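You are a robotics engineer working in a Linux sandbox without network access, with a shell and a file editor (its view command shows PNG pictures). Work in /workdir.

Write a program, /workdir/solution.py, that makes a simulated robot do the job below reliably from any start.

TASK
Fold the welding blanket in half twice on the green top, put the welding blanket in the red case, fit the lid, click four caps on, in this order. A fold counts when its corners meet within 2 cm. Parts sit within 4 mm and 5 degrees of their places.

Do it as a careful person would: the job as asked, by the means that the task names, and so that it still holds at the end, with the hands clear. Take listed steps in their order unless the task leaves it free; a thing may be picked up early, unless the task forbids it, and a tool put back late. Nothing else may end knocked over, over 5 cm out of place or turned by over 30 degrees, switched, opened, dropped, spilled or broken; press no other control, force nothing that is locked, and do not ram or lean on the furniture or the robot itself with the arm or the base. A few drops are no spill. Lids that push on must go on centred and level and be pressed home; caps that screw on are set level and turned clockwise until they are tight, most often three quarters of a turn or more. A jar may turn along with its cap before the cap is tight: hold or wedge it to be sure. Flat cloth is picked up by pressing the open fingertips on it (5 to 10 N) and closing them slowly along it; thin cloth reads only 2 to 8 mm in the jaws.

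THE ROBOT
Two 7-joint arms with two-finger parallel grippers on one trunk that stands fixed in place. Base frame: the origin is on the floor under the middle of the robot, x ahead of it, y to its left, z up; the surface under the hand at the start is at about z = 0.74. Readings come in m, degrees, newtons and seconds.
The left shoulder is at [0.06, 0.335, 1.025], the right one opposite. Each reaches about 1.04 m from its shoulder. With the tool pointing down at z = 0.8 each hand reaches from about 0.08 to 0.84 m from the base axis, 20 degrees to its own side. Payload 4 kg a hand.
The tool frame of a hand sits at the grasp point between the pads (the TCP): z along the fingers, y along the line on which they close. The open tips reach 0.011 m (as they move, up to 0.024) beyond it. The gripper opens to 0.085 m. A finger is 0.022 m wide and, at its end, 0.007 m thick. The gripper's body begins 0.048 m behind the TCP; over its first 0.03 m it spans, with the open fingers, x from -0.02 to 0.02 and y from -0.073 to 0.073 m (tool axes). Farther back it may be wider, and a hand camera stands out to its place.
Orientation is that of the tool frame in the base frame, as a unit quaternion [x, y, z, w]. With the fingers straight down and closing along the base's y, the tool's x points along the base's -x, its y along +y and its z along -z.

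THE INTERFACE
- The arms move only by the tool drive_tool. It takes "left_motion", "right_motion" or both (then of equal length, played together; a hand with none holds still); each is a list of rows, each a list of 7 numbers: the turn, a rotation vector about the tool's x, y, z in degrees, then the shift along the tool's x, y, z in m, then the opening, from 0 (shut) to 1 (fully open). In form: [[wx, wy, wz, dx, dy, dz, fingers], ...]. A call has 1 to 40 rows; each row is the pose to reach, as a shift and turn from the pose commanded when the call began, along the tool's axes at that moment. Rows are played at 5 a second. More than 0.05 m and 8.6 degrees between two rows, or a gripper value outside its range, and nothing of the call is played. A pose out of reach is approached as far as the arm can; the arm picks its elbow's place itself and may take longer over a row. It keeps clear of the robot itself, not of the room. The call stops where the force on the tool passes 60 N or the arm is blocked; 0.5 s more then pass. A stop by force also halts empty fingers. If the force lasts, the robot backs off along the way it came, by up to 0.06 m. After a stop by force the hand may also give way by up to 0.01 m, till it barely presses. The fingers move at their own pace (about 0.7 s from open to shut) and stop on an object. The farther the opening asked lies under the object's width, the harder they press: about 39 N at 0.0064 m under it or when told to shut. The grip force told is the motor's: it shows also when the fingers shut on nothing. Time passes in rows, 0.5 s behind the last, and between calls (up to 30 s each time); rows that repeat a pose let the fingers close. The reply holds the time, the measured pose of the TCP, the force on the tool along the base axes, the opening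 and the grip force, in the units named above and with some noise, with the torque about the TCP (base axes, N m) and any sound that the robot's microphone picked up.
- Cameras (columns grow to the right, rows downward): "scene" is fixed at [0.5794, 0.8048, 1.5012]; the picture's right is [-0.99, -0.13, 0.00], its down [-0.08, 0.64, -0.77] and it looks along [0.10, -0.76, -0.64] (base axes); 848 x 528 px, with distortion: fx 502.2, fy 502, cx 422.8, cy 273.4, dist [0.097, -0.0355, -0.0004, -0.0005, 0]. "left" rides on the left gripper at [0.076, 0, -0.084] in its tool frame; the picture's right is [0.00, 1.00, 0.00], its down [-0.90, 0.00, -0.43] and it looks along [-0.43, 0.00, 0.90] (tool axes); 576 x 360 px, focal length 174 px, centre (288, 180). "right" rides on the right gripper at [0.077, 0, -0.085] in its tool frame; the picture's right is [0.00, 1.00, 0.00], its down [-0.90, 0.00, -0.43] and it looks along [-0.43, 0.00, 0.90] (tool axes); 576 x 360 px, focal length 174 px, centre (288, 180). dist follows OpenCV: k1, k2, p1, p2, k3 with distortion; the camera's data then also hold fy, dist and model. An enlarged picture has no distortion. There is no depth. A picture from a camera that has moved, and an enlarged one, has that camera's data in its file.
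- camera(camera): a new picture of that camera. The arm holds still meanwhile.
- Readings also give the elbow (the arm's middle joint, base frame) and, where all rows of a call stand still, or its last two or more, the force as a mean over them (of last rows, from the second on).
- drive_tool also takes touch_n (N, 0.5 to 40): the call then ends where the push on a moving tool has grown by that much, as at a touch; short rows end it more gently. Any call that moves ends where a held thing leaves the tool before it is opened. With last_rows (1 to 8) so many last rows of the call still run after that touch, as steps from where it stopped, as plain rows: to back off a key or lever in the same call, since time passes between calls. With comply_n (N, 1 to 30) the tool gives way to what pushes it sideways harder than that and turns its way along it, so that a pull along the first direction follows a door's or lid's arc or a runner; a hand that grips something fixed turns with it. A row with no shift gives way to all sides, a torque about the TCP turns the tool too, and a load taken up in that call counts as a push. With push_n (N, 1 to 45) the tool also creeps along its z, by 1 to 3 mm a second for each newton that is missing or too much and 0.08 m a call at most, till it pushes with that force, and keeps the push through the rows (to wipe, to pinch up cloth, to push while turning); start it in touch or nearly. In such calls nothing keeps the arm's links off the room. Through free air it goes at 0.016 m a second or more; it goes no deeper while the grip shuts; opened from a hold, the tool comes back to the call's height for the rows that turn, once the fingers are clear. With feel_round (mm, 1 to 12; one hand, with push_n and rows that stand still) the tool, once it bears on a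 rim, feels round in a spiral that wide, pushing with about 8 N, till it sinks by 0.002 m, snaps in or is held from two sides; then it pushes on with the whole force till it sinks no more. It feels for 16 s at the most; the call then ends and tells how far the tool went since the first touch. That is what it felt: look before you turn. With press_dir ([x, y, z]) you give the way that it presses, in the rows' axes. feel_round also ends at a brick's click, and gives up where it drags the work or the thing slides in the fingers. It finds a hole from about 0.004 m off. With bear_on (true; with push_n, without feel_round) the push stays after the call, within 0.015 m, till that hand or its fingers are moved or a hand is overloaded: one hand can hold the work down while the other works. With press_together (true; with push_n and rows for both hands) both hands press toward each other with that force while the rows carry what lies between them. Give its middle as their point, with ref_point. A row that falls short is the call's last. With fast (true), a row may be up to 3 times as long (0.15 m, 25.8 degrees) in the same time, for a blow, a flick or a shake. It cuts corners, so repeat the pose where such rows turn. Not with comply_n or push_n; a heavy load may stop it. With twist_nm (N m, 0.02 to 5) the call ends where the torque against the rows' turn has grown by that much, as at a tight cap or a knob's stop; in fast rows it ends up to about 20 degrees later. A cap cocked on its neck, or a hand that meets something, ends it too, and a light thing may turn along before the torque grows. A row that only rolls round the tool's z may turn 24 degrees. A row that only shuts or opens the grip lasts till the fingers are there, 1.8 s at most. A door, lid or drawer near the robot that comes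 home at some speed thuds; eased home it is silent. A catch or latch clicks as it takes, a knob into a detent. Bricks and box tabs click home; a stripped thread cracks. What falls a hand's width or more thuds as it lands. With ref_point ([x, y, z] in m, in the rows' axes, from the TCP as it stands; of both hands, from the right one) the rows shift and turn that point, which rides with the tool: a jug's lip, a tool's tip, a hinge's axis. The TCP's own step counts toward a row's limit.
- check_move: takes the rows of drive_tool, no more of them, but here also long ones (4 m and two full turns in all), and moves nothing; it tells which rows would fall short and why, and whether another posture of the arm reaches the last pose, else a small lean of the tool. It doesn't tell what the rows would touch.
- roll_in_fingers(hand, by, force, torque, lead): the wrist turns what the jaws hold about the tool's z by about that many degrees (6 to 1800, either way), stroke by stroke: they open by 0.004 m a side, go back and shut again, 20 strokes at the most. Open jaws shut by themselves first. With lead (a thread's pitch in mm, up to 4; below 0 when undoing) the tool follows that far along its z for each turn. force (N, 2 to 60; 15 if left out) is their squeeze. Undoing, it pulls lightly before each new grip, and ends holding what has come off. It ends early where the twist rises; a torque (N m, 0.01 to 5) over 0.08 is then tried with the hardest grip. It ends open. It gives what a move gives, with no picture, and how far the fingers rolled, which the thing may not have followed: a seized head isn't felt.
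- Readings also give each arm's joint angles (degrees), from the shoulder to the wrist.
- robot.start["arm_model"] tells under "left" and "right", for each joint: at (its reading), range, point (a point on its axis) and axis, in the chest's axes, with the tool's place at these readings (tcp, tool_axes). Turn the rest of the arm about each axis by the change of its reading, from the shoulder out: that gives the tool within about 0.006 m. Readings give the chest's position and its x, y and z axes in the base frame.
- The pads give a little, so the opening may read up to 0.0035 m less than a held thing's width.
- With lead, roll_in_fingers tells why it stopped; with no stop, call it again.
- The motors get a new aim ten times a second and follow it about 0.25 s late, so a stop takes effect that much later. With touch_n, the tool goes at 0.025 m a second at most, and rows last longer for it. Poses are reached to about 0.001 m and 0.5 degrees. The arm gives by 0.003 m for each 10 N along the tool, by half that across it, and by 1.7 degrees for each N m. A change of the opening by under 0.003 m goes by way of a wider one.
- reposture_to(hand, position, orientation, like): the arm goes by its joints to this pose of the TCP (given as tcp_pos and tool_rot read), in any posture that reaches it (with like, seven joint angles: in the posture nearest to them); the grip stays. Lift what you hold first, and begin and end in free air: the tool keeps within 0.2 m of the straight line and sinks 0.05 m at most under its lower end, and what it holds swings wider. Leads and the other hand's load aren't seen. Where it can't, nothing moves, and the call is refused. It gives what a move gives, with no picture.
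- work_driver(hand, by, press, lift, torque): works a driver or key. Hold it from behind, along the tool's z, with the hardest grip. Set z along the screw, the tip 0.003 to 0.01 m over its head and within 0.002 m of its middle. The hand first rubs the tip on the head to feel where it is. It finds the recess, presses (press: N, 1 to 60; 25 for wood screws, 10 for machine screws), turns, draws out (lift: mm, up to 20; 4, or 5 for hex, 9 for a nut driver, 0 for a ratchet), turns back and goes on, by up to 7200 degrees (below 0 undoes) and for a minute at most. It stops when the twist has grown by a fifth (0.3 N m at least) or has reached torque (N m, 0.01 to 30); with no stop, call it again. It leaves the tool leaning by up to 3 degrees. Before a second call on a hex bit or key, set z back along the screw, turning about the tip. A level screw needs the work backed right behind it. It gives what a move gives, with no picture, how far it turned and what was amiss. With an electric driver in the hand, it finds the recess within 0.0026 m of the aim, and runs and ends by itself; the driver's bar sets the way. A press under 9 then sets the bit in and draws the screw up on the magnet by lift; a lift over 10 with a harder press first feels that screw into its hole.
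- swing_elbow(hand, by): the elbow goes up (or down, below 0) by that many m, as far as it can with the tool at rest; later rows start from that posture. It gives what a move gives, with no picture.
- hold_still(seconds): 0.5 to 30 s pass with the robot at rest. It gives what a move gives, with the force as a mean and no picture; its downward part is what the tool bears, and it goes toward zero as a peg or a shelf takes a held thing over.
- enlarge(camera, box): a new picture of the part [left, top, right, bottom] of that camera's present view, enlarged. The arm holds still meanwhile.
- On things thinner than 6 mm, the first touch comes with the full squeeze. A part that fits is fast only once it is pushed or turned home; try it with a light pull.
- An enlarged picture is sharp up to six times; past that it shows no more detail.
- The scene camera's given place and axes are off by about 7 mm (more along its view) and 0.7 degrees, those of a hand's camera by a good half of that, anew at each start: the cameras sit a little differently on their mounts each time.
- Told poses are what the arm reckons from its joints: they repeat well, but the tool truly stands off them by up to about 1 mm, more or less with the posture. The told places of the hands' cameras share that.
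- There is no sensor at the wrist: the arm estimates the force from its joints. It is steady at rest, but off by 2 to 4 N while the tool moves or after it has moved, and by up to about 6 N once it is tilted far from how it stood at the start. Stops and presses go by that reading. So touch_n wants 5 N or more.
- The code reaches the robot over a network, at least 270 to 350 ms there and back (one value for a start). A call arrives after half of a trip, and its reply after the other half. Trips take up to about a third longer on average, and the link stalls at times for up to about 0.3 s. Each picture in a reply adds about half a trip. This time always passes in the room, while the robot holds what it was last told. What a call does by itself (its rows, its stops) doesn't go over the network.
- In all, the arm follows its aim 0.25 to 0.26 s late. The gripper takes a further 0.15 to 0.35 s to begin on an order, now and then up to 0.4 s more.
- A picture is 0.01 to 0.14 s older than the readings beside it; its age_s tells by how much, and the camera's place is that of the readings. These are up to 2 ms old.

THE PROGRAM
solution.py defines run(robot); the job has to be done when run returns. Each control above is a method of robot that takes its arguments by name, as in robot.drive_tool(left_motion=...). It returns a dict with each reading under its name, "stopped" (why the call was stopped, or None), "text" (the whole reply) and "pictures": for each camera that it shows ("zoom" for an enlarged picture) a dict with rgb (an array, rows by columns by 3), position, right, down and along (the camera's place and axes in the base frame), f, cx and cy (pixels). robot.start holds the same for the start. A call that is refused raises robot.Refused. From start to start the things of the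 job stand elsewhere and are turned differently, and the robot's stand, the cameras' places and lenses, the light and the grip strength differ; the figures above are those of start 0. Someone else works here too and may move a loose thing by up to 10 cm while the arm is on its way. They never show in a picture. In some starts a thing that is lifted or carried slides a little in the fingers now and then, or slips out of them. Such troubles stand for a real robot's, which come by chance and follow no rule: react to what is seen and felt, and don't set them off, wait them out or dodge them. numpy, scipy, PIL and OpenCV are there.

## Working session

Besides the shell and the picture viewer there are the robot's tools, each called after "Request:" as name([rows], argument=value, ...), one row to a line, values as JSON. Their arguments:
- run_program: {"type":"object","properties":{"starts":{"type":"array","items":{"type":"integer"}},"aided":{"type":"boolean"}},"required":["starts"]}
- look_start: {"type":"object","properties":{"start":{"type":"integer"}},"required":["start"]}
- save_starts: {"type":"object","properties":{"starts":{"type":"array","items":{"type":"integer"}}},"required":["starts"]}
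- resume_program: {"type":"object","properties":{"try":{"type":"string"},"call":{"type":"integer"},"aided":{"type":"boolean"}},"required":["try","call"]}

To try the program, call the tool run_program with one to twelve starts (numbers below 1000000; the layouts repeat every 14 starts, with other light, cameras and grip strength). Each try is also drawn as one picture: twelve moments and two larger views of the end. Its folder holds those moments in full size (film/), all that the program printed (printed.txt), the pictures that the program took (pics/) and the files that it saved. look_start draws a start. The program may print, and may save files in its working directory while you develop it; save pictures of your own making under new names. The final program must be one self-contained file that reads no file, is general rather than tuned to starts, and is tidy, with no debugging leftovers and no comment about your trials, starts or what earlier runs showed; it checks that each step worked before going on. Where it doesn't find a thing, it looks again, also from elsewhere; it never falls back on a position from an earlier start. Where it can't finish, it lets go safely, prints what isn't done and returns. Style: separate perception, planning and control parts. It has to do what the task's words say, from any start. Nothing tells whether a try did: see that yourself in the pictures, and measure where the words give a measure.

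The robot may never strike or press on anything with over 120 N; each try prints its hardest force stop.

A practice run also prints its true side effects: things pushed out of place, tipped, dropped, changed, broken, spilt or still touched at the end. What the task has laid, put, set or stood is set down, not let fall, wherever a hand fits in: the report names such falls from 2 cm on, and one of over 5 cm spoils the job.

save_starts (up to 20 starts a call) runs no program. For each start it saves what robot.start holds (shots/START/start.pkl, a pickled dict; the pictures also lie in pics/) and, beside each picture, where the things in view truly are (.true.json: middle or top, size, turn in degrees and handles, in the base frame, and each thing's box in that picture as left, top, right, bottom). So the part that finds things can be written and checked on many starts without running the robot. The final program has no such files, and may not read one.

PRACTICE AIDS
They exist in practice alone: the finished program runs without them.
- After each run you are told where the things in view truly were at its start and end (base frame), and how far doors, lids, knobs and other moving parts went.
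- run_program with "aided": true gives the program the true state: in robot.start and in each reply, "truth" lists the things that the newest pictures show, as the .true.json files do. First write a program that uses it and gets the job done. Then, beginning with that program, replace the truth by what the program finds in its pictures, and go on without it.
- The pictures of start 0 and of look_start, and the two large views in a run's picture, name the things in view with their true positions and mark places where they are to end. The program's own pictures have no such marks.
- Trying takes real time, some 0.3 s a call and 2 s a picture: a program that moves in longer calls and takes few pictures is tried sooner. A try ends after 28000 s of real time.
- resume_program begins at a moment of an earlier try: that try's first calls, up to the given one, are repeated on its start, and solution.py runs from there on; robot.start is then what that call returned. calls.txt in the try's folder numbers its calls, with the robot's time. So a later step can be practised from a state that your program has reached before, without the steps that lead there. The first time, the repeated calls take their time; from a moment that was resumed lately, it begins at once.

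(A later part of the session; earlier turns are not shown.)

```bash
cd /workdir && cat src/e_job.py | head -420
```

```text
# ======================================================================================
# The job
# ======================================================================================

def need(thing, complaint):
    if thing is None or thing is False or thing is np.False_:
        raise Trouble(complaint)
    return thing


class Bench:
    """The arms, their cameras, and where the things were last seen."""

    def __init__(self, robot):
        self.arms = Arms(robot)
        self.mounts = {hand: np.zeros(6) for hand in HANDS}
        self.edge = self.case = self.lid = self.blanket = None
        self.caps = []
        self.capped = 0
        self.short_sides = dict.fromkeys(HANDS, BLANKET_SIDE / 2)

    def view(self, hand):
        return View(self.arms.picture(hand), self.arms.measured(hand), self.arms.width(hand), self.mounts[hand])

    def rest(self, *hands):
        for hand in hands:
            if length(self.arms.told[hand].tip - REST[hand].tip) > 0.02:
                self.arms.travel({hand: REST[hand]})

    def let_go(self):
        """Sets down what the hands hold and takes them up into free air."""
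        arms = self.arms
        for hand in HANDS:
            try:
                if arms.holds(hand):
                    if arms.told[hand].tip[2] > TABLE_Z + 0.01:
                        arms.touch(hand, arms.told[hand]._replace(tip=at_height(arms.told[hand].tip, TABLE_Z)), step=0.005)
                    arms.set_fingers([hand], 0.5)
                if arms.told[hand].tip[2] < CRUISE_Z:
                    above = arms.told[hand]._replace(tip=at_height(arms.told[hand].tip, CRUISE_Z))
                    arms.move({hand: [within_reach(hand, above)]}, step=0.02)
            except Trouble:
                continue

    def make_way_for(self, hand):
        self.rest(LEFT if hand == RIGHT else RIGHT)

    def look(self, hand, place, distance, z=TABLE_Z, **stance):
        self.make_way_for(hand)
        self.arms.travel({hand: plan_look(hand, at_height(place, z), distance, **stance)._replace(opening=0.0)})
        return self.view(hand)

    def search(self, first):
        """Views of the whole top, one after the other, beginning at the given place."""
        places = [vec(self.edge + x, y) for x in (0.1, 0.3) for y in (0.45, 0.15, -0.15, -0.45)]
        for place in [first, *sorted(places, key=lambda place: length(place - first))]:
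            yield self.look(LEFT if place[1] > 0.1 else RIGHT, place, 0.36)

    def survey(self):
        """Calibrates the hand cameras on the blanket and finds all the things."""
        self.blanket = need(self._spot_blanket(), "the blanket was not found")
        views = {hand: [] for hand in HANDS}
        for poses in zip(*(plan_survey(hand, self.blanket) for hand in HANDS)):
            self.arms.travel(dict(zip(HANDS, poses)), height=0)
            for hand in HANDS:
                views[hand].append(self.view(hand))
        mounts, misfit = calibrate(views)
        need(misfit < 0.003, "the views of the blanket do not agree")
        self.mounts = mounts
        self.edge = need(find_table_edge(views[LEFT] + views[RIGHT]), "the edge of the top was not found")
        self.find_case(self.blanket + [-0.03, -0.38])
        self.find_lid(self.blanket + [-0.03, 0.4])
        self.find_caps(4, vec(self.edge + 0.1, self.lid.centre[1] - 0.05))

    def _spot_blanket(self):
        for y in (0.1, 0.3):
            self.arms.travel({hand: plan_survey(hand, vec(0.75, SIDE[hand] * (y - 0.1)))[0] for hand in HANDS})
            views = [self.view(hand) for hand in HANDS]
            seen = np.vstack([view.plane_map(CLOTH_Z)[largest_part(view.orange & on_table(view))] for view in views])
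            if len(seen) > 10000:
                return np.percentile(seen, [1, 99], axis=0).mean(0)
        return None

    def find_case(self, place):
        """Measures the open case from above, and gives that view."""
        searching = self.search(place)
        for _ in range(6):
            view = self.look(RIGHT, place, 0.29, RIM_Z)
            region = case_region(view)
            known = self.case and region_of(view, self.case)
            for part in (region, known):
                case = part is not None and part.any() and fit_case(view, part)
                if case:
                    self.case = case
                    return view
            while region is None:
                view = need(next(searching, None), "the case was not found")
                region = case_region(view)
            place = rough_place(view, region, TABLE_Z + 0.02)
        raise Trouble("the case could not be measured")

    def find_lid(self, place):
        seen = (find_lid(view, self.case) for view in self.search(place))
        self.lid = need(next(filter(None, seen), None), "the lid was not found")
        log('found lid',self.lid,true('case lid'))
        return self.lid

    def find_caps(self, count, place):
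        """Looks about till so many loose caps are known, or the whole top has been seen."""
        self.caps = []
        for view in self.search(place):
            self.caps = merged(self.caps + self.loose_caps(view))
            if len(self.caps) >= count:
                break
        return self.caps

    def loose_caps(self, view):
        return [cap for cap in find_caps(view) if plate_distance(self.case, cap) > 0.008]


class ClothWork:
    """Folds the blanket on the top and lays it in the case."""

    def __init__(self, bench, caps):
        self.bench, self.arms, self.caps = bench, bench.arms, caps

    def clear_room(self):
        """Moves caps that stand where the hands have to work."""
        bench, limit = self.bench, self._lane() + 0.245
        for _ in range(6):
            if len(bench.caps) < len(STUDS):
                bench.find_caps(len(STUDS), vec(bench.edge + 0.1, limit + 0.05))
            cap = next((cap for cap in bench.caps if cap[1] < limit), None)
            if cap is None:
                return
            self.caps.shift(cap, vec(cap[0], limit + 0.06), lambda spot: spot[1] > limit + 0.05)
        raise Trouble("a cap is still in the way")

    def fold_once(self):
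        self._fold(self._present(FLAT_CONTACTS, 1), 0.005)
        sheet = self._measure()
        need(self._layers(sheet) == 2, "the first fold is not true")

    def fold_again(self):
        self._fold(self._present(STRIP_CONTACTS, 2), 0.007)
        sheet = self._measure()
        need(self._layers(sheet) == 4, "the second fold is not true")

    def stow(self):
        arms, bench = self.arms, self.bench
        bench.find_case(bench.case.centre)
        case = bench.case
        grips = self._grip(self._present(PACKET_CONTACTS, 4), STOW_HEADINGS)
        self._lead(STOW_HEADINGS, grips, HOIST_WAY, 0.02)
        middle = (grips[LEFT] + grips[RIGHT]) / 2
        places = {hand: case.centre + grips[hand] - middle + [0, 0.01] for hand in HANDS}
        self._lead(STOW_HEADINGS, places, OVER_CASE_WAY, 0.02)
        bench.view(LEFT); bench.view(RIGHT); logc('hang')
        arms.move({hand: plan_way(hand, STOW_HEADINGS[hand], places[hand], INTO_CASE_WAY[hand]) for hand in HANDS},
                  step=0.012, turn=5)
        arms.set_fingers(HANDS, 0.2)
        clear = {hand: backed(arms.told[hand], 0.05) for hand in HANDS}
        arms.move({hand: [pose, shifted(pose, [-0.04, 0, 0.06])] for hand, pose in clear.items()}, step=0.01)
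        arms.move({LEFT: [edge_pose(LEFT, STOW_HEADINGS[LEFT], (bench.edge, self._lane() + 0.3), 0.2, 0)]})
        bench.find_case(case.centre); logc('stowed')

    def _lane(self):
        """The y about which the blanket is folded, beside the case."""
        return self.bench.case.centre[1] + 0.365

    def _measure(self):
        bench = self.bench
        for y in (bench.blanket[1], self._lane() + 0.15, self._lane() - 0.1):
            self.arms.travel({hand: plan_sheet_look(hand, y, bench.edge) for hand in HANDS})
            sheet = find_sheet({hand: bench.view(hand) for hand in HANDS}, bench.edge)
            log(sheet); logc('measure')
            if sheet:
                bench.blanket = sheet.centre
                if abs(sheet.centre[1] - y) < 0.12:
                    break
        else:
            raise Trouble("the blanket was not found")
        if sheet.size[0] > 0.7 * BLANKET_SIDE:
            return unrolled(sheet, dict.fromkeys(HANDS, BLANKET_SIDE), bench.edge)
        bench.short_sides.update({hand: length(sheet.near[hand] - sheet.far[hand])
                                  for hand in HANDS if sheet.near[hand][0] > bench.edge - 0.005})
        return unrolled(sheet, bench.short_sides, bench.edge)

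    def _layers(self, sheet):
        """1, 2 or 4 if the sheet has the outline of the blanket folded so; else None."""
        shapes = {1: (1, 1), 2: (0.5, 1), 4: (0.5, 0.5)}
        return next((layers for layers, shape in shapes.items()
                     if np.abs(np.sort(sheet.size) - np.multiply(shape, BLANKET_SIDE)).max() < 0.025), None)

    def _present(self, contacts, layers):
        """Slides the blanket till the side that is to be gripped stands out over the top's edge."""
        edge = self.bench.edge
        for _ in range(5):
            sheet = self._measure()
            need(self._layers(sheet) == layers, "the blanket does not lie as it should")
            quarter_turn = sheet.size[1] > 1.5 * sheet.size[0]
            if (not quarter_turn and abs(sheet.centre[1] - self._lane()) < 0.025
                    and all(OVERHANG_RANGE[0] < edge - corner[0] < OVERHANG_RANGE[1] for corner in sheet.near.values())):
                return sheet
            self._slide(plan_slide(sheet, contacts, quarter_turn, vec(edge - OVERHANG, self._lane())))
        raise Trouble("the blanket could not be brought to the edge")

    def _slide(self, paths):
        arms = self.arms
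        if LEFT not in paths:
            self.bench.rest(LEFT)
        arms.travel({hand: raised(path[0], 0.024) for hand, path in paths.items()}, height=TABLE_Z + 0.08)
        for hand, path in paths.items():
            need(arms.touch(hand, raised(path[0], -0.015)), "the fingers did not meet the blanket")
        heights = {hand: arms.told[hand].tip[2] - CLOTH_Z - 0.0015 for hand in paths}
        arms.move({hand: [raised(pose, heights[hand]) for pose in path] + [raised(path[-1], 0.04)]
                   for hand, path in paths.items()}, step=0.012, turn=3.4)

    def _grip(self, sheet, headings):
        """Takes the two near corners and lifts them a little. Gives each hand's place on the top's edge."""
        arms, edge = self.arms, self.bench.edge
        places = {hand: vec(edge, sheet.near[hand][1] - SIDE[hand] * GRIP_IN) for hand in HANDS}
        for hand in HANDS:
            arms.reposture(hand, edge_pose(hand, headings[hand], places[hand] + [0.04, 0.07 * SIDE[hand]], 0.17, 5), -1)
        for hand in HANDS:
            corner = near_corner(self.bench.view(hand), hand, edge); log('corner',corner)
            need(corner is not None and length(corner - [edge - 0.018, sheet.near[hand][1]]) < 0.022,
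                 "the blanket has been moved")
        grips = {hand: edge_pose(hand, headings[hand], places[hand] - [GRIP_OUT, 0], -0.004, 0) for hand in HANDS}
        ways = {hand: plan_way(hand, headings[hand], places[hand] + [0, 0.06 * SIDE[hand]], BESIDE_WAY) for hand in HANDS}
        arms.move({hand: [jaws_at(pose, CLOTH_OPENING) for pose in way] for hand, way in ways.items()})
        arms.move({hand: [jaws_at(grips[hand], CLOTH_OPENING)] for hand in HANDS}, step=0.015)
        arms.move({hand: [jaws_at(grips[hand], opening) for opening in (0.45, 0.3, 0.15, 0, 0, 0)] for hand in HANDS})
        need(all(arms.holds(hand) and arms.width(hand) < 0.012 for hand in HANDS), "the corners are not in the fingers")
        places = {hand: places[hand] + [0, 0.002 * SIDE[hand]] for hand in HANDS}
        self._lead(headings, places, LIFT_WAY, 0.02)
        return places

    def _lead(self, headings, references, way, step):
        self.arms.move({hand: plan_way(hand, headings[hand], references[hand], way) for hand in HANDS}, step=step)
        if not all(self.arms.holds(hand) for hand in HANDS):
            raise Slipped("the blanket slipped from the fingers")

    def _fold(self, sheet, allowance):
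        arms, edge = self.arms, self.bench.edge
        grips = self._grip(sheet, FOLD_HEADINGS)
        offsets = {hand: grips[hand] - sheet.near[hand] + [allowance - GRIP_OUT, 0] for hand in HANDS}
        self._lead(FOLD_HEADINGS, grips, HANG_WAY, 0.025)
        self._lead(FOLD_HEADINGS, grips, DRAW_WAY, 0.018)
        tail = self._tail()
        for further in (0.015, 0.03):
            if min(corner[0] for corner in tail.values()) < edge:
                self._lead(FOLD_HEADINGS, {hand: grips[hand] + [further, 0] for hand in HANDS}, DRAW_WAY[2:], 0.018)
                tail = self._tail()
        self._lead(FOLD_HEADINGS, plan_landing(tail, offsets, sheet), LOWER_WAY, 0.02)
        self._lead(FOLD_HEADINGS, plan_landing(self._tail(), offsets, sheet), LAY_WAY, 0.02)
        opened = {hand: raised(arms.told[hand], 0.006)._replace(opening=0.2) for hand in HANDS}
        arms.move({hand: [pose] * 3 for hand, pose in opened.items()})
        arms.move({hand: [shifted(pose, [-0.028, 0.032 * SIDE[hand], 0]), shifted(pose, [-0.03, 0.06 * SIDE[hand], 0.14])]
                   for hand, pose in opened.items()}, step=0.015)

    def _tail(self):
        """The corners of the layer on which the held one is to be laid."""
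        tail = {hand: need(near_corner(self.bench.view(hand), hand, self.bench.edge), "the blanket's tail is not seen")
                for hand in HANDS}
        log('tail',tail); logc('tail')
        return tail


class LidWork:
    """Brings the lid within the right hand's reach and sets it over the studs."""

    def __init__(self, bench):
        self.bench, self.arms = bench, bench.arms
        self.case_in_doubt = False

    def fit(self):
        bench = self.bench
        lid = bench.find_lid(bench.lid.centre)
        if self._seated(lid):
            return
        if (self._on_case(lid) and self.case_in_doubt) or not plan_lid_carry(RIGHT, lid, self._seat(), True):
            hand = LEFT if lid.centre[1] > 0 else RIGHT
            place = plan_lid_handover(hand, lid, self._seat(), bench.caps, bench.edge)
            self._carry(hand, need(place, "there is no free place to hand the lid over"), False)
        if not self._on_case(bench.lid):
            bench.find_case(bench.case.centre)
        self._carry(RIGHT, self._seat(), True)
        need(self._seated(bench.find_lid(bench.case.centre)), "the lid does not sit on the case")

    def _seat(self):
        return self.bench.case._replace(z=RIM_Z + PLATE_THICKNESS)

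    def _on_case(self, lid):
        return plate_distance(self.bench.case, plate_rim(lid)).min() < -0.003

    def _seated(self, lid):
        seat = self._seat()
        return (length(lid.centre - seat.centre) < 0.008 and abs(wrap(lid.yaw - seat.yaw, 180)) < 3
                and abs(lid.z - seat.z) < 0.006 and np.degrees(lid.tilt.magnitude()) < 2)

    def _carry(self, hand, goal, onto_studs):
        arms, bench = self.arms, self.bench
        put = self._take(hand, goal, onto_studs)
        try:
            arms.travel({hand: raised(put, 0.04)}, height=max(put.tip[2], arms.told[hand].tip[2]) + 0.04, step=0.025)
        finally:
            bench.lid = goal._replace(centre=arms.told[hand].tip[:2])
        held = refit_lid(bench.view(hand), goal._replace(z=goal.z + 0.04), bench.case)
        log('held',held,true('case lid')); log('goal',goal,true('red case'))
        need(arms.holds(hand), "the lid slipped from the fingers")
        if held and reaches(hand, raised(corrected(arms.told[hand], held, goal), 0.025), 0.004):
            put = corrected(arms.told[hand], held, goal)
        arms.move({hand: [raised(put, 0.025 if onto_studs else 0.015)]}, step=0.01, turn=4)
        self.case_in_doubt = onto_studs
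        arms.touch(hand, raised(put, -0.008))
        if onto_studs and arms.told[hand].tip[2] > put.tip[2] + 0.005:
            arms.press(hand, 10, feel_round=6)
        arms.set_fingers([hand], LID_OPENING)
        arms.move({hand: [backed(arms.told[hand], 0.04)]}, step=0.02)

    def _take(self, hand, goal, level):
        """Grips the handle after a close look, and gives the hand's pose for the lid at the goal."""
        arms, bench = self.arms, self.bench
        for _ in range(4):
            lid = bench.lid
            take, _ = need(plan_lid_carry(hand, lid, goal, level), "the lid is out of reach")
            bench.make_way_for(hand)
            arms.travel({hand: within_reach(hand, raised(take, HOVER))._replace(opening=LID_OPENING)})
            seen = refit_lid(bench.view(hand), lid, bench.case)
            log('lid',seen,true('case lid'))
            if seen and length(seen.centre - lid.centre) < 0.015:
                bench.lid = seen
                break
            bench.find_lid(lid.centre)
        else:
            raise Trouble("the lid could not be measured")
        take, put = need(plan_lid_carry(hand, bench.lid, goal, level), "the lid is out of reach")
        arms.travel({hand: raised(take, 0.035)}, height=0)
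        need(not arms.touch(hand, take, 12, 0.005), "the fingers met something above the handle")
        arms.set_fingers([hand], 0.0)
        need(0.01 < arms.width(hand) < 0.024, "the handle is not in the fingers")
        return put


class CapWork:
    """Fetches the caps one by one and clicks them onto the studs."""

    def __init__(self, bench):
        self.bench, self.arms = bench, bench.arms

    def fit(self):
        bench = self.bench
        studs = sorted(studs_of(bench.case), key=lambda stud: -stud[0])
        lean = lean_for(RIGHT, studs, bench.lid.z)
        for stud in studs[bench.capped:]:
            self._fetch(lean)
            self._click(stud, lean)
            bench.capped += 1

    def _fetch(self, lean):
        bench = self.bench
        plates = [bench.case, bench.lid]
        for _ in range(4):
            if not bench.caps:
                need(bool(bench.find_caps(1, vec(bench.edge + 0.1, 0))), "no loose cap was found")
            caps = sorted(bench.caps, key=lambda cap: cap[1])
            handy = [cap for cap in caps if plan_cap_grip(RIGHT, cap, TABLE_Z, lean, caps, plates) is not None]
            if handy and self._take(RIGHT, handy[0], lean):
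                return
            if not handy:
                for cap in caps:
                    self.shift(cap, vec(bench.edge + 0.1, 0.05), lambda spot: abs(spot[1] - 0.03) < 0.12)
        raise Trouble("no cap could be picked up")

    def shift(self, cap, wanted, allowed):
        """Moves a cap to a free place near the wanted one."""
        arms, bench = self.arms, self.bench
        spot = need(free_spot(wanted, allowed, bench.caps, [bench.case, bench.lid], bench.edge), "no place for a cap")
        hand = LEFT if cap[1] + spot[1] > 0 else RIGHT
        lean = lean_for(hand, [cap, spot], TABLE_Z)
        if not self._take(hand, cap, lean):
            return
        heading = plan_cap_grip(hand, spot, TABLE_Z, lean, bench.caps, [bench.case, bench.lid])
        put = cap_pose(spot, TABLE_Z, need(heading, "no room to set the cap down"), lean)
        arms.travel({hand: raised(put, 0.01)}, height=TABLE_Z + 0.06, step=0.025)
        arms.touch(hand, raised(put, -0.001))
        self._release(hand)
        bench.caps.append(spot)

    def _take(self, hand, cap, lean):
        """Grips the cap after a close look. False if it is no longer within reach there."""
        arms, bench = self.arms, self.bench
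        plates = [bench.case, bench.lid]
        bench.make_way_for(hand)
        for _ in range(3):
            heading = plan_cap_grip(hand, cap, TABLE_Z, lean, bench.caps, plates)
            if heading is None:
                return False
            arms.travel({hand: backed(cap_pose(cap, TABLE_Z, heading, lean), HOVER + 0.01)._replace(opening=CAP_OPENING)})
            seen = sorted(bench.loose_caps(bench.view(hand)), key=lambda place: length(place - cap))
            log('cap',cap,seen,[t['centre'] for t in true('black cap')])
            bench.caps = merged(seen + [other for other in bench.caps if length(other - cap) > CAP_RADIUS])
            if not seen:
                return False
            moved, cap = length(seen[0] - cap), seen[0]
            if moved < 0.008:
                break
        take = cap_pose(cap, TABLE_Z, heading, lean)
        arms.move({hand: [raised(take, 0.022)]}, step=0.02)
        need(not arms.touch(hand, take, 10, 0.005), "the fingers met something beside the cap")
        arms.set_fingers([hand], 0.0)
        bench.caps = [other for other in bench.caps if length(other - cap) > CAP_RADIUS]
        need(0.017 < arms.width(hand) < 0.025, "the cap is not in the fingers")
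        return True

    def _release(self, hand):
        self.arms.set_fingers([hand], CAP_OPENING)
        self.arms.shift(hand, 0.025 * UP, step=0.02)
```

```bash
cd /workdir && cat src/e_job.py | tail -50; cat src/c_planning.py src/d_control.py
```

```text
    def _click(self, stud, lean):
        arms, bench = self.arms, self.bench
        home = cap_pose(stud, RIM_Z + PLATE_THICKNESS, azimuth(RIGHT, stud), lean)
        arms.travel({RIGHT: backed(home, HOVER + 0.01)}, height=RIM_Z + 0.065, step=0.025)
        view = bench.view(RIGHT); arms.robot.enlarge(camera=RIGHT,box=[224,130,352,210])
        log('stud',stud,true('black cap'),true('red case'))
        arms.move({RIGHT: [raised(home, 0.02)]}, step=0.015)
        arms.touch(RIGHT, raised(home, -0.002))
        log('above home',arms.told[RIGHT].tip-home.tip)
        if arms.told[RIGHT].tip[2]>home.tip[2]+.009: arms.press(RIGHT, 25, feel_round=4)
        else: arms.press(RIGHT, 25, rows=8)
        log('above home',arms.told[RIGHT].tip-home.tip)
        self._release(RIGHT)
        arms.move({RIGHT: [backed(home, HOVER + 0.01)]})
        view = bench.view(RIGHT); log('after',true('black cap'),true('red case'))



def steps_of(bench):
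    """The job's steps: what each is called, how it is done and how often it may be tried."""
    caps = CapWork(bench)
    cloth = ClothWork(bench, caps)
    return [("find the things", bench.survey, 3),
            ("make room for folding", cloth.clear_room, 3),
            ("fold the blanket in half", cloth.fold_once, 4),
            ("fold it in half again", cloth.fold_again, 4),
            ("put it in the case", cloth.stow, 4),
            ("fit the lid", LidWork(bench).fit, 6),
            ("click the caps on", caps.fit, 8)]


def attempt(bench, name, step, tries):
    for _ in range(tries):
        try:
            step()
            return True
        except Trouble as trouble:
            print(f"Trying to {name}: {trouble}.")
            bench.let_go()
    return False


def run(robot):
    bench = Bench(robot)
    steps = steps_of(bench)
    while steps and attempt(bench, *steps[0]):
        steps.pop(0)
    attempt(bench, "take the hands away", lambda: bench.rest(*HANDS), 2)
    print("Not done: " + ", ".join(name for name, _, _ in steps) + "." if steps else "The job is done.")
# ======================================================================================
# Planning
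# ======================================================================================

CRUISE_Z = TABLE_Z + 0.13
REST = {hand: Pose(vec(0.45, 0.55 * SIDE[hand], TABLE_Z + 0.24), aim(0, 15), 0.0) for hand in HANDS}
HOVER = 0.06
CLOTH_OPENING, LID_OPENING, CAP_OPENING = 0.7, 0.6, 0.42

# The blanket is slid till its near side stands out over the top's edge, and is gripped there.
OVERHANG, OVERHANG_RANGE = 0.026, (0.015, 0.037)
GRIP_OUT, GRIP_IN = 0.0115, 0.025
FOLD_HEADINGS, STOW_HEADINGS = {LEFT: -45, RIGHT: 45}, {LEFT: -53, RIGHT: 38}

# Ways of the gripped side: how far ahead of a reference, how high, and the hands' downward pitch.
# A fold hangs the blanket in front of the top, draws it back on, and lays the held side on its tail.
BESIDE_WAY = [(0.0, 0.12, 3), (-0.0215, 0.07, 0), (-0.0215, 0.03, 0), (-0.0215, -0.004, 0)]
LIFT_WAY = [(-0.008, 0.05, 15)]
HANG_WAY = [(-0.011, 0.2, 40), (-0.026, 0.4, 50), (-0.041, 0.405, 50), (-0.041, 0.405, 50), (-0.041, 0.29, 45)]
DRAW_WAY = [(0.019, 0.28, 45), (0.119, 0.23, 42), (0.249, 0.19, 33), (0.209, 0.185, 40), (0.172, 0.155, 42)]
LOWER_WAY = [(0.08, 0.095, 35), (0.04, 0.055, 30)]
LAY_WAY = [(0.014, 0.03, 24), (0.0, 0.013, 20)]
HOIST_WAY = [(0.019, 0.12, 25), (0.089, 0.22, 25), (0.119, 0.28, 25)]
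OVER_CASE_WAY = [(-0.035, 0.28, 25), (0.065, 0.27, 20)]
INTO_CASE_WAY = {LEFT: [(0.07, 0.19, 20), (0.04, 0.15, 25), (-0.015, 0.1, 35), (-0.055, 0.062, 42)],
                 RIGHT: [(0.078, 0.19, 22), (0.048, 0.15, 30), (-0.007, 0.1, 42), (-0.047, 0.062, 52)]}

# Fingertips that slide the blanket: where they bear on it, in its own axes, and their heading and lean.
FLAT_CONTACTS = {LEFT: ((-0.08, 0.13), 0, 10), RIGHT: ((-0.08, -0.13), 0, 10)}
STRIP_CONTACTS = {LEFT: ((-0.12, 0.0), -55, 30), RIGHT: ((0.12, 0.0), 30, 30)}
PACKET_CONTACTS = {RIGHT: ((-0.02, 0.0), 0, 3)}


def plan_travel(hand, start, goal, height):
    """Up to the height, across and down again, rolling the way that the last joint allows."""
    first, last = (at_height(pose.tip, max(pose.tip[2], height)) for pose in (start, goal))
    (lean0, heading0), (lean1, heading1) = lean_and_heading(hand, start), lean_and_heading(hand, goal)
    swing = np.hypot(heading1 - heading0, np.degrees(length(lean1 - lean0)))
    path = []
    for part in np.linspace(0, 1, 2 + int(max(length(last - first) / 0.038, swing / 7.5))):
        rot = Rotation.from_rotvec(lean0 + part * (lean1 - lean0)) * aim(heading0 + part * (heading1 - heading0))
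        path.append(within_reach(hand, Pose(first + part * (last - first), rot, goal.opening if part else None)))
    return path + [goal]


def plan_upright(hand, start, goal):
    """A place in free air, on the hand's own side, at which it can take the goal's orientation."""
    y = SIDE[hand] * max(SIDE[hand] * start.tip[1] + 0.03, SIDE[hand] * goal.tip[1])
    return within_reach(hand, Pose(vec(0.58, y, max(goal.tip[2], TABLE_Z + 0.2)), goal.rot))


def plan_look(hand, target, distance, heading=None, lean=20):
    """A pose from which the hand's camera has the target in the free part of its view."""
    outward = azimuth(hand, target)
    for extra in range(0, 50, 2):
        rot = tilt(outward, lean + extra) * aim(outward if heading is None else heading)
        camera = target - distance * rot.apply([-0.25, 0, 0.97])
        pose = Pose(camera + rot.apply([-0.076, 0, 0.107]), rot)
        if reaches(hand, pose):
            break
    return pose


def plan_survey(hand, blanket):
    """Views of the blanket's half on the hand's side, at two heights and three rolls of the wrist."""
    side = SIDE[hand]
    half, corner = (at_height(blanket + offset, TABLE_Z) for offset in ([-0.04, 0.16 * side], [-0.15, 0.18 * side]))
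    views = [(half, 0.34, -120 * side, 15), (corner, 0.19, -100 * side, 5), (half, 0.38, 0, 20),
             (corner, 0.19, 80 * side, 5), (half, 0.34, 75 * side, 15)]
    return [plan_look(hand, *view)._replace(opening=0.0) for view in views]


def plan_sheet_look(hand, y, edge):
    target = vec(edge + 0.12, y + 0.2 * SIDE[hand], TABLE_Z)
    return plan_look(hand, target, 0.33, -75 * SIDE[hand], 12)._replace(opening=0.0)


def plan_slide(sheet, contacts, quarter_turn, front):
    """Fingertip paths that square the blanket's leading side to the top's edge, its middle at the
    place in front. With a quarter turn, anticlockwise, its left side becomes the leading one."""
    left, right = (sheet.far[LEFT], sheet.near[LEFT]) if quarter_turn else (sheet.near[LEFT], sheet.near[RIGHT])
    turn = wrap(90 - bearing(left - right))
    shift = front - spin((left + right) / 2 - sheet.centre, turn) - sheet.centre
    paths = {hand: [] for hand in contacts}
    for part in np.linspace(0, 1, 10):
        centre = sheet.centre + part * shift + [0.035 * quarter_turn * np.sin(np.pi * part), 0]
        for hand, (place, heading, lean) in contacts.items():
            tip = at_height(centre + spin(place, (part - 1) * turn), CLOTH_Z)
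            paths[hand].append(Pose(tip, aim(heading, lean, (0.5 - part) * turn), 0.0))
    return paths


def edge_pose(hand, heading, place, height, pitch):
    """The hand at the blanket's side with one finger above the other. It is pitched less where
    the arm would not reach, and turned further inward where the elbow would not bend so far."""
    for _ in range(70):
        pose = Pose(at_height(place, CLOTH_Z + height), about("y", pitch) * aim(heading, 70, 90 * SIDE[hand]))
        if arm_span(hand, pose) < LEAST_SPAN:
            heading -= SIDE[hand]
        elif not reaches(hand, pose, 0.007):
            pitch -= 1
        else:
            break
    return pose


def plan_way(hand, heading, reference, way):
    return [edge_pose(hand, heading, reference + [ahead, 0], height, pitch) for ahead, height, pitch in way]


def plan_landing(tail, offsets, sheet):
    """Where the fingertips end so that the held corners come down on the tail's. The hands keep
    their distance; a strip has its corners on the right, so there that side alone sets the y."""
    ahead = {hand: tail[hand][0] + offsets[hand][0] for hand in HANDS}
    guides = HANDS if sheet.size[1] > 0.75 * BLANKET_SIDE else [RIGHT]
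    aside = np.mean([tail[hand][1] - sheet.near[hand][1] for hand in guides])
    return {hand: vec(ahead[hand], sheet.near[hand][1] + offsets[hand][1] + aside) for hand in HANDS}


def jaws_at(pose, opening):
    """The pose at an opening, shifted so that the lower finger stays clear of the top's edge."""
    across = pose.rot.apply([0, 1, 0])
    return Pose(pose.tip + at_height(across, 0) * np.sign(across[2]) * opening * FULL_OPENING / 2, pose.rot, opening)


def backed(pose, distance):
    """The pose drawn back along the fingers."""
    return shifted(pose, pose.rot.apply([0, 0, -distance]))


def plate_rim(plate):
    """Points round the plate's outline."""
    steps = np.linspace(-1, 1, 9)
    quarter = [*((PLATE_HALF, PLATE_HALF * step) for step in steps), *((PLATE_HALF * step, PLATE_HALF) for step in steps),
               *((0.078 * step, EAR_REACH) for step in steps)]
    return plate.centre + spin(np.vstack([quarter, np.negative(quarter)]), plate.yaw)


def handle_pose(lid, end, lean):
    """The hand on the handle, its pads over the lid's middle, leaning along the handle."""
    grip = at_height(lid.centre, lid.z) + lid.tilt.apply(0.024 * UP)
    return backed(Pose(grip, lid.tilt * aim(lid.yaw + end, lean)), -0.016)


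def plan_lid_carry(hand, lid, goal, level):
    """The hand's poses at the handle where the lid lies and at the goal, or None. Unless it has to
    be level from the start, the hand may lean across the handle to reach it."""
    plans = []
    for lean in (0, 12, -12, 24, -24):
        for end in (0, 180):
            take, put = (handle_pose(plate, end, lean) for plate in (lid, goal))
            roll = max(wrist_roll(hand, plate.centre, plate.yaw + end) for plate in (lid, goal))
            if roll > 145 or not reaches(hand, raised(put, 0.04)):
                continue
            if reaches(hand, raised(take, 0.04)):
                plans.append((abs(lean) + roll / 20, take, put))
            elif not level:
                leaned = take._replace(rot=within_reach(hand, raised(take, 0.04)).rot)
                plans.append((abs(lean) + roll / 20 + 6 * np.degrees((leaned.rot * take.rot.inv()).magnitude()), leaned, put))
    return min(plans, key=lambda plan: plan[0])[1:] if plans else None


def plan_lid_handover(hand, lid, seat, caps, edge):
    """A free place to which this hand can bring the lid, and from which the right hand can fit it."""
    places = [Plate(vec(edge + x, y), seat.yaw + turn, TABLE_Z + PLATE_THICKNESS)
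              for turn in (0, 30, -30, 60, -60, 90, -90) for y in sorted(np.arange(-0.12, 0.13, 0.02), key=abs)
              for x in (0.155, 0.19)]
    for place in places:
        free = plate_distance(place, np.vstack([plate_rim(seat), *caps])).min() > 0.03
        if free and plan_lid_carry(RIGHT, place, seat, True) and plan_lid_carry(hand, lid, place, False):
            return place
    return None


def corrected(pose, held, goal):
    """The hand's pose that brings a held plate, level, to the goal."""
    turn = about("z", wrap(goal.yaw - held.yaw, 180)) * held.tilt.inv()
    return Pose(at_height(goal.centre, goal.z) + turn.apply(pose.tip - at_height(held.centre, held.z)), turn * pose.rot)


def cap_pose(place, z, heading, lean):
    """The hand round a cap that stands at height z, its lowest edge just clear of that surface."""
    rot = aim(heading, lean)
    rise = 0.003 + 0.011 * np.sin(np.radians(lean))
    return backed(Pose(at_height(place, z + 0.011), rot), (rise - 0.011) / np.cos(np.radians(lean)))


def clearance(points, caps, plates):
    gaps = [length(points - cap).min() - CAP_RADIUS for cap in caps]
    return min([1.0, *gaps, *(plate_distance(plate, points).min() for plate in plates)])


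def plan_cap_grip(hand, cap, z, lean, caps, plates):
    """The heading at which the hand reaches the cap with the most room for its fingers, or None."""
    others = [other for other in caps if length(other - cap) > 1.5 * CAP_RADIUS]
    fingers = np.array([(x, y) for x in (-0.015, 0, 0.011) for y in (-0.029, -0.018, 0.018, 0.029)])
    plans = []
    for swing in range(-90, 91, 10):
        heading = azimuth(hand, cap) + swing
        room = clearance(cap + spin(fingers, heading), others, plates)
        if room > 0.002 and reaches(hand, raised(cap_pose(cap, z, heading, lean), 0.04)):
            plans.append((min(room, 0.015) - abs(swing) * 1e-5, heading))
    return max(plans)[1] if plans else None


def lean_for(hand, places, z):
    """The least lean with which the hand can set a cap at all the places."""
    for lean in range(0, 40, 2):
        if all(reaches(hand, raised(cap_pose(place, z, azimuth(hand, place), lean), 0.04), 0.016) for place in places):
            break
    return lean


def free_spot(wanted, allowed, caps, plates, edge):
    """The place nearest to the wanted one where a cap can stand with room for fingers round it."""
    spots = [vec(edge + x, wanted[1] + y) for x in np.arange(0.04, 0.2, 0.02) for y in np.arange(-0.2, 0.25, 0.02)]
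    spots = sorted(filter(allowed, spots), key=lambda spot: length(spot - wanted))
    return next((spot for room in (0.05, 0.03) for spot in spots if clearance(spot[None], caps, plates) > room), None)


# ======================================================================================
# Control
# ======================================================================================

class Trouble(Exception):
    """A step did not go as planned."""


class Slipped(Trouble):
    """What a hand held has left its fingers."""


class Arms:
    """Moves the hands along poses in the base frame and keeps the newest readings."""

    def __init__(self, robot):
        self.robot = robot
        self.reply = robot.start
        self.told = {hand: self.measured(hand)._replace(opening=min(1.0, self.width(hand) / FULL_OPENING))
                     for hand in HANDS}
        self.wrist_bend = dict.fromkeys(HANDS)

    def measured(self, hand):
        rot = Rotation.from_quat(self.reply[hand + "_tool_rot"])
        return Pose(vec(*self.reply[hand + "_tcp_pos"]) + rot.apply([0, 0, TCP_TO_TIP]), rot)

    def width(self, hand):
        return self.reply[hand + "_gripper_width"]

    def force(self, hand):
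        return vec(*self.reply[hand + "_ft_force"])

    def holds(self, hand):
        return self.told[hand].opening == 0 and self.width(hand) > 0.0007

    def heard(self, sound):
        return sound in self.reply["text"]

    def picture(self, hand):
        return self.robot.camera(camera=hand)["pictures"][hand]

    def move(self, paths, step=0.04, turn=8.0, **options):
        """Leads each hand through its poses; the hands pass corresponding poses together."""
        rows = {hand: [] for hand in paths}
        last = dict(self.told)
        for goals in zip(*paths.values()):
            legs = {hand: (last[hand], goal if goal.opening is not None
                           else goal._replace(opening=last[hand].opening))
                    for hand, goal in zip(paths, goals)}
            count = max(max(length(b.tip - a.tip) / step, np.degrees((a.rot.inv() * b.rot).magnitude()) / turn)
                        for a, b in legs.values())
            for hand, (a, b) in legs.items():
                swing = (a.rot.inv() * b.rot).as_rotvec()
                for part in np.linspace(0, 1, max(1, int(np.ceil(count - 1e-6))) + 1)[1:]:
                    rows[hand].append(Pose(a.tip + part * (b.tip - a.tip), a.rot * Rotation.from_rotvec(part * swing),
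                                           a.opening + part * (b.opening - a.opening)))
                last[hand] = b
        for first in range(0, len(next(iter(rows.values()))), 40):
            self._play({hand: poses[first:first + 40] for hand, poses in rows.items()}, options)
            if self.reply["stopped"]:
                break

    def _call(self, control, **arguments):
        try:
            self.reply = control(**arguments)
        except self.robot.Refused as refusal:
            raise Trouble(f"a move was refused ({refusal})") from refusal

    def _play(self, rows, options):
        motions = {hand + "_motion": [self._row(self.told[hand], pose) for pose in poses]
                   for hand, poses in rows.items()}
        self._call(self.robot.drive_tool, **motions, **options)
        stop = self.reply["stopped"] or ""
        short = "out of reach" in self.reply["text"]
        for hand, poses in rows.items():
            self.told[hand] = poses[-1]
            if stop or short or "push_n" in options or "comply_n" in options:
                self.told[hand] = self.measured(hand)._replace(opening=poses[-1].opening)
        if "left the tool" in stop:
            raise Slipped("the load slipped from the fingers")
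        if stop and "feel_round" not in options and not ("touch_n" in options and "changed by as much" in stop):
            raise Trouble("the arm was stopped: " + stop)
        if short and any(length(self.told[hand].tip - poses[-1].tip) > 0.004 for hand, poses in rows.items()):
            raise Trouble("a pose was out of reach")

    @staticmethod
    def _tcp(pose):
        return pose.tip - pose.rot.apply([0, 0, TCP_TO_TIP])

    def _row(self, start, pose):
        back = start.rot.inv()
        shift = back.apply(self._tcp(pose) - self._tcp(start))
        turn = (back * pose.rot).as_rotvec(degrees=True)
        return [float(number) for number in (*turn, *shift, np.clip(pose.opening, 0, 1))]

    def shift(self, hand, by, **options):
        self.move({hand: [shifted(self.told[hand], by)]}, **options)

    def touch(self, hand, pose, force=6, step=0.002):
        """Goes slowly toward the pose and tells whether something was met on the way."""
        self.move({hand: [pose]}, step=step, touch_n=force)
        return bool(self.reply["stopped"])

    def press(self, hand, force, rows=4, **options):
        down = self.told[hand].rot.inv().apply(-UP)
        self.move({hand: [self.told[hand]] * rows}, push_n=force, press_dir=down.tolist(), **options)

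    def set_fingers(self, hands, opening):
        self.move({hand: [self.told[hand]._replace(opening=opening)] * 2 for hand in hands})

    def reposture(self, hand, pose, wrist_bend):
        """Takes the arm by its joints to the pose, if need be by way of a place further out."""
        for detour in (0.0, 0.05, 0.1, 0.16):
            try:
                self._reposture(hand, within_reach(hand, shifted(pose, [0, detour * SIDE[hand], detour / 2])), wrist_bend)
            except Trouble:
                continue
            if detour:
                self.move({hand: [pose]})
            return
        raise Trouble("the arm found no way to its posture")

    def _reposture(self, hand, pose, wrist_bend):
        self._call(self.robot.reposture_to, hand=hand, position=self._tcp(pose).tolist(),
                   orientation=pose.rot.as_quat().tolist(), like=joint_angles(hand, pose, wrist_bend))
        arrived = not self.reply["stopped"]
        self.told[hand] = (pose if arrived else self.measured(hand))._replace(opening=self.told[hand].opening)
        self.wrist_bend[hand] = wrist_bend if arrived else None
        if not arrived:
            raise Trouble("the arm was stopped: " + self.reply["stopped"])

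    def travel(self, goals, height=CRUISE_Z, **options):
        """Takes hands to their goals, fingers downward, crossing no lower than the height."""
        for hand, goal in goals.items():
            if self.wrist_bend[hand] != 1:
                self.reposture(hand, plan_upright(hand, self.told[hand], goal), 1)
        paths = {hand: plan_travel(hand, self.told[hand], goal, height) for hand, goal in goals.items()}
        count = max(len(path) for path in paths.values())
        self.move({hand: path + path[-1:] * (count - len(path)) for hand, path in paths.items()}, **options)
```

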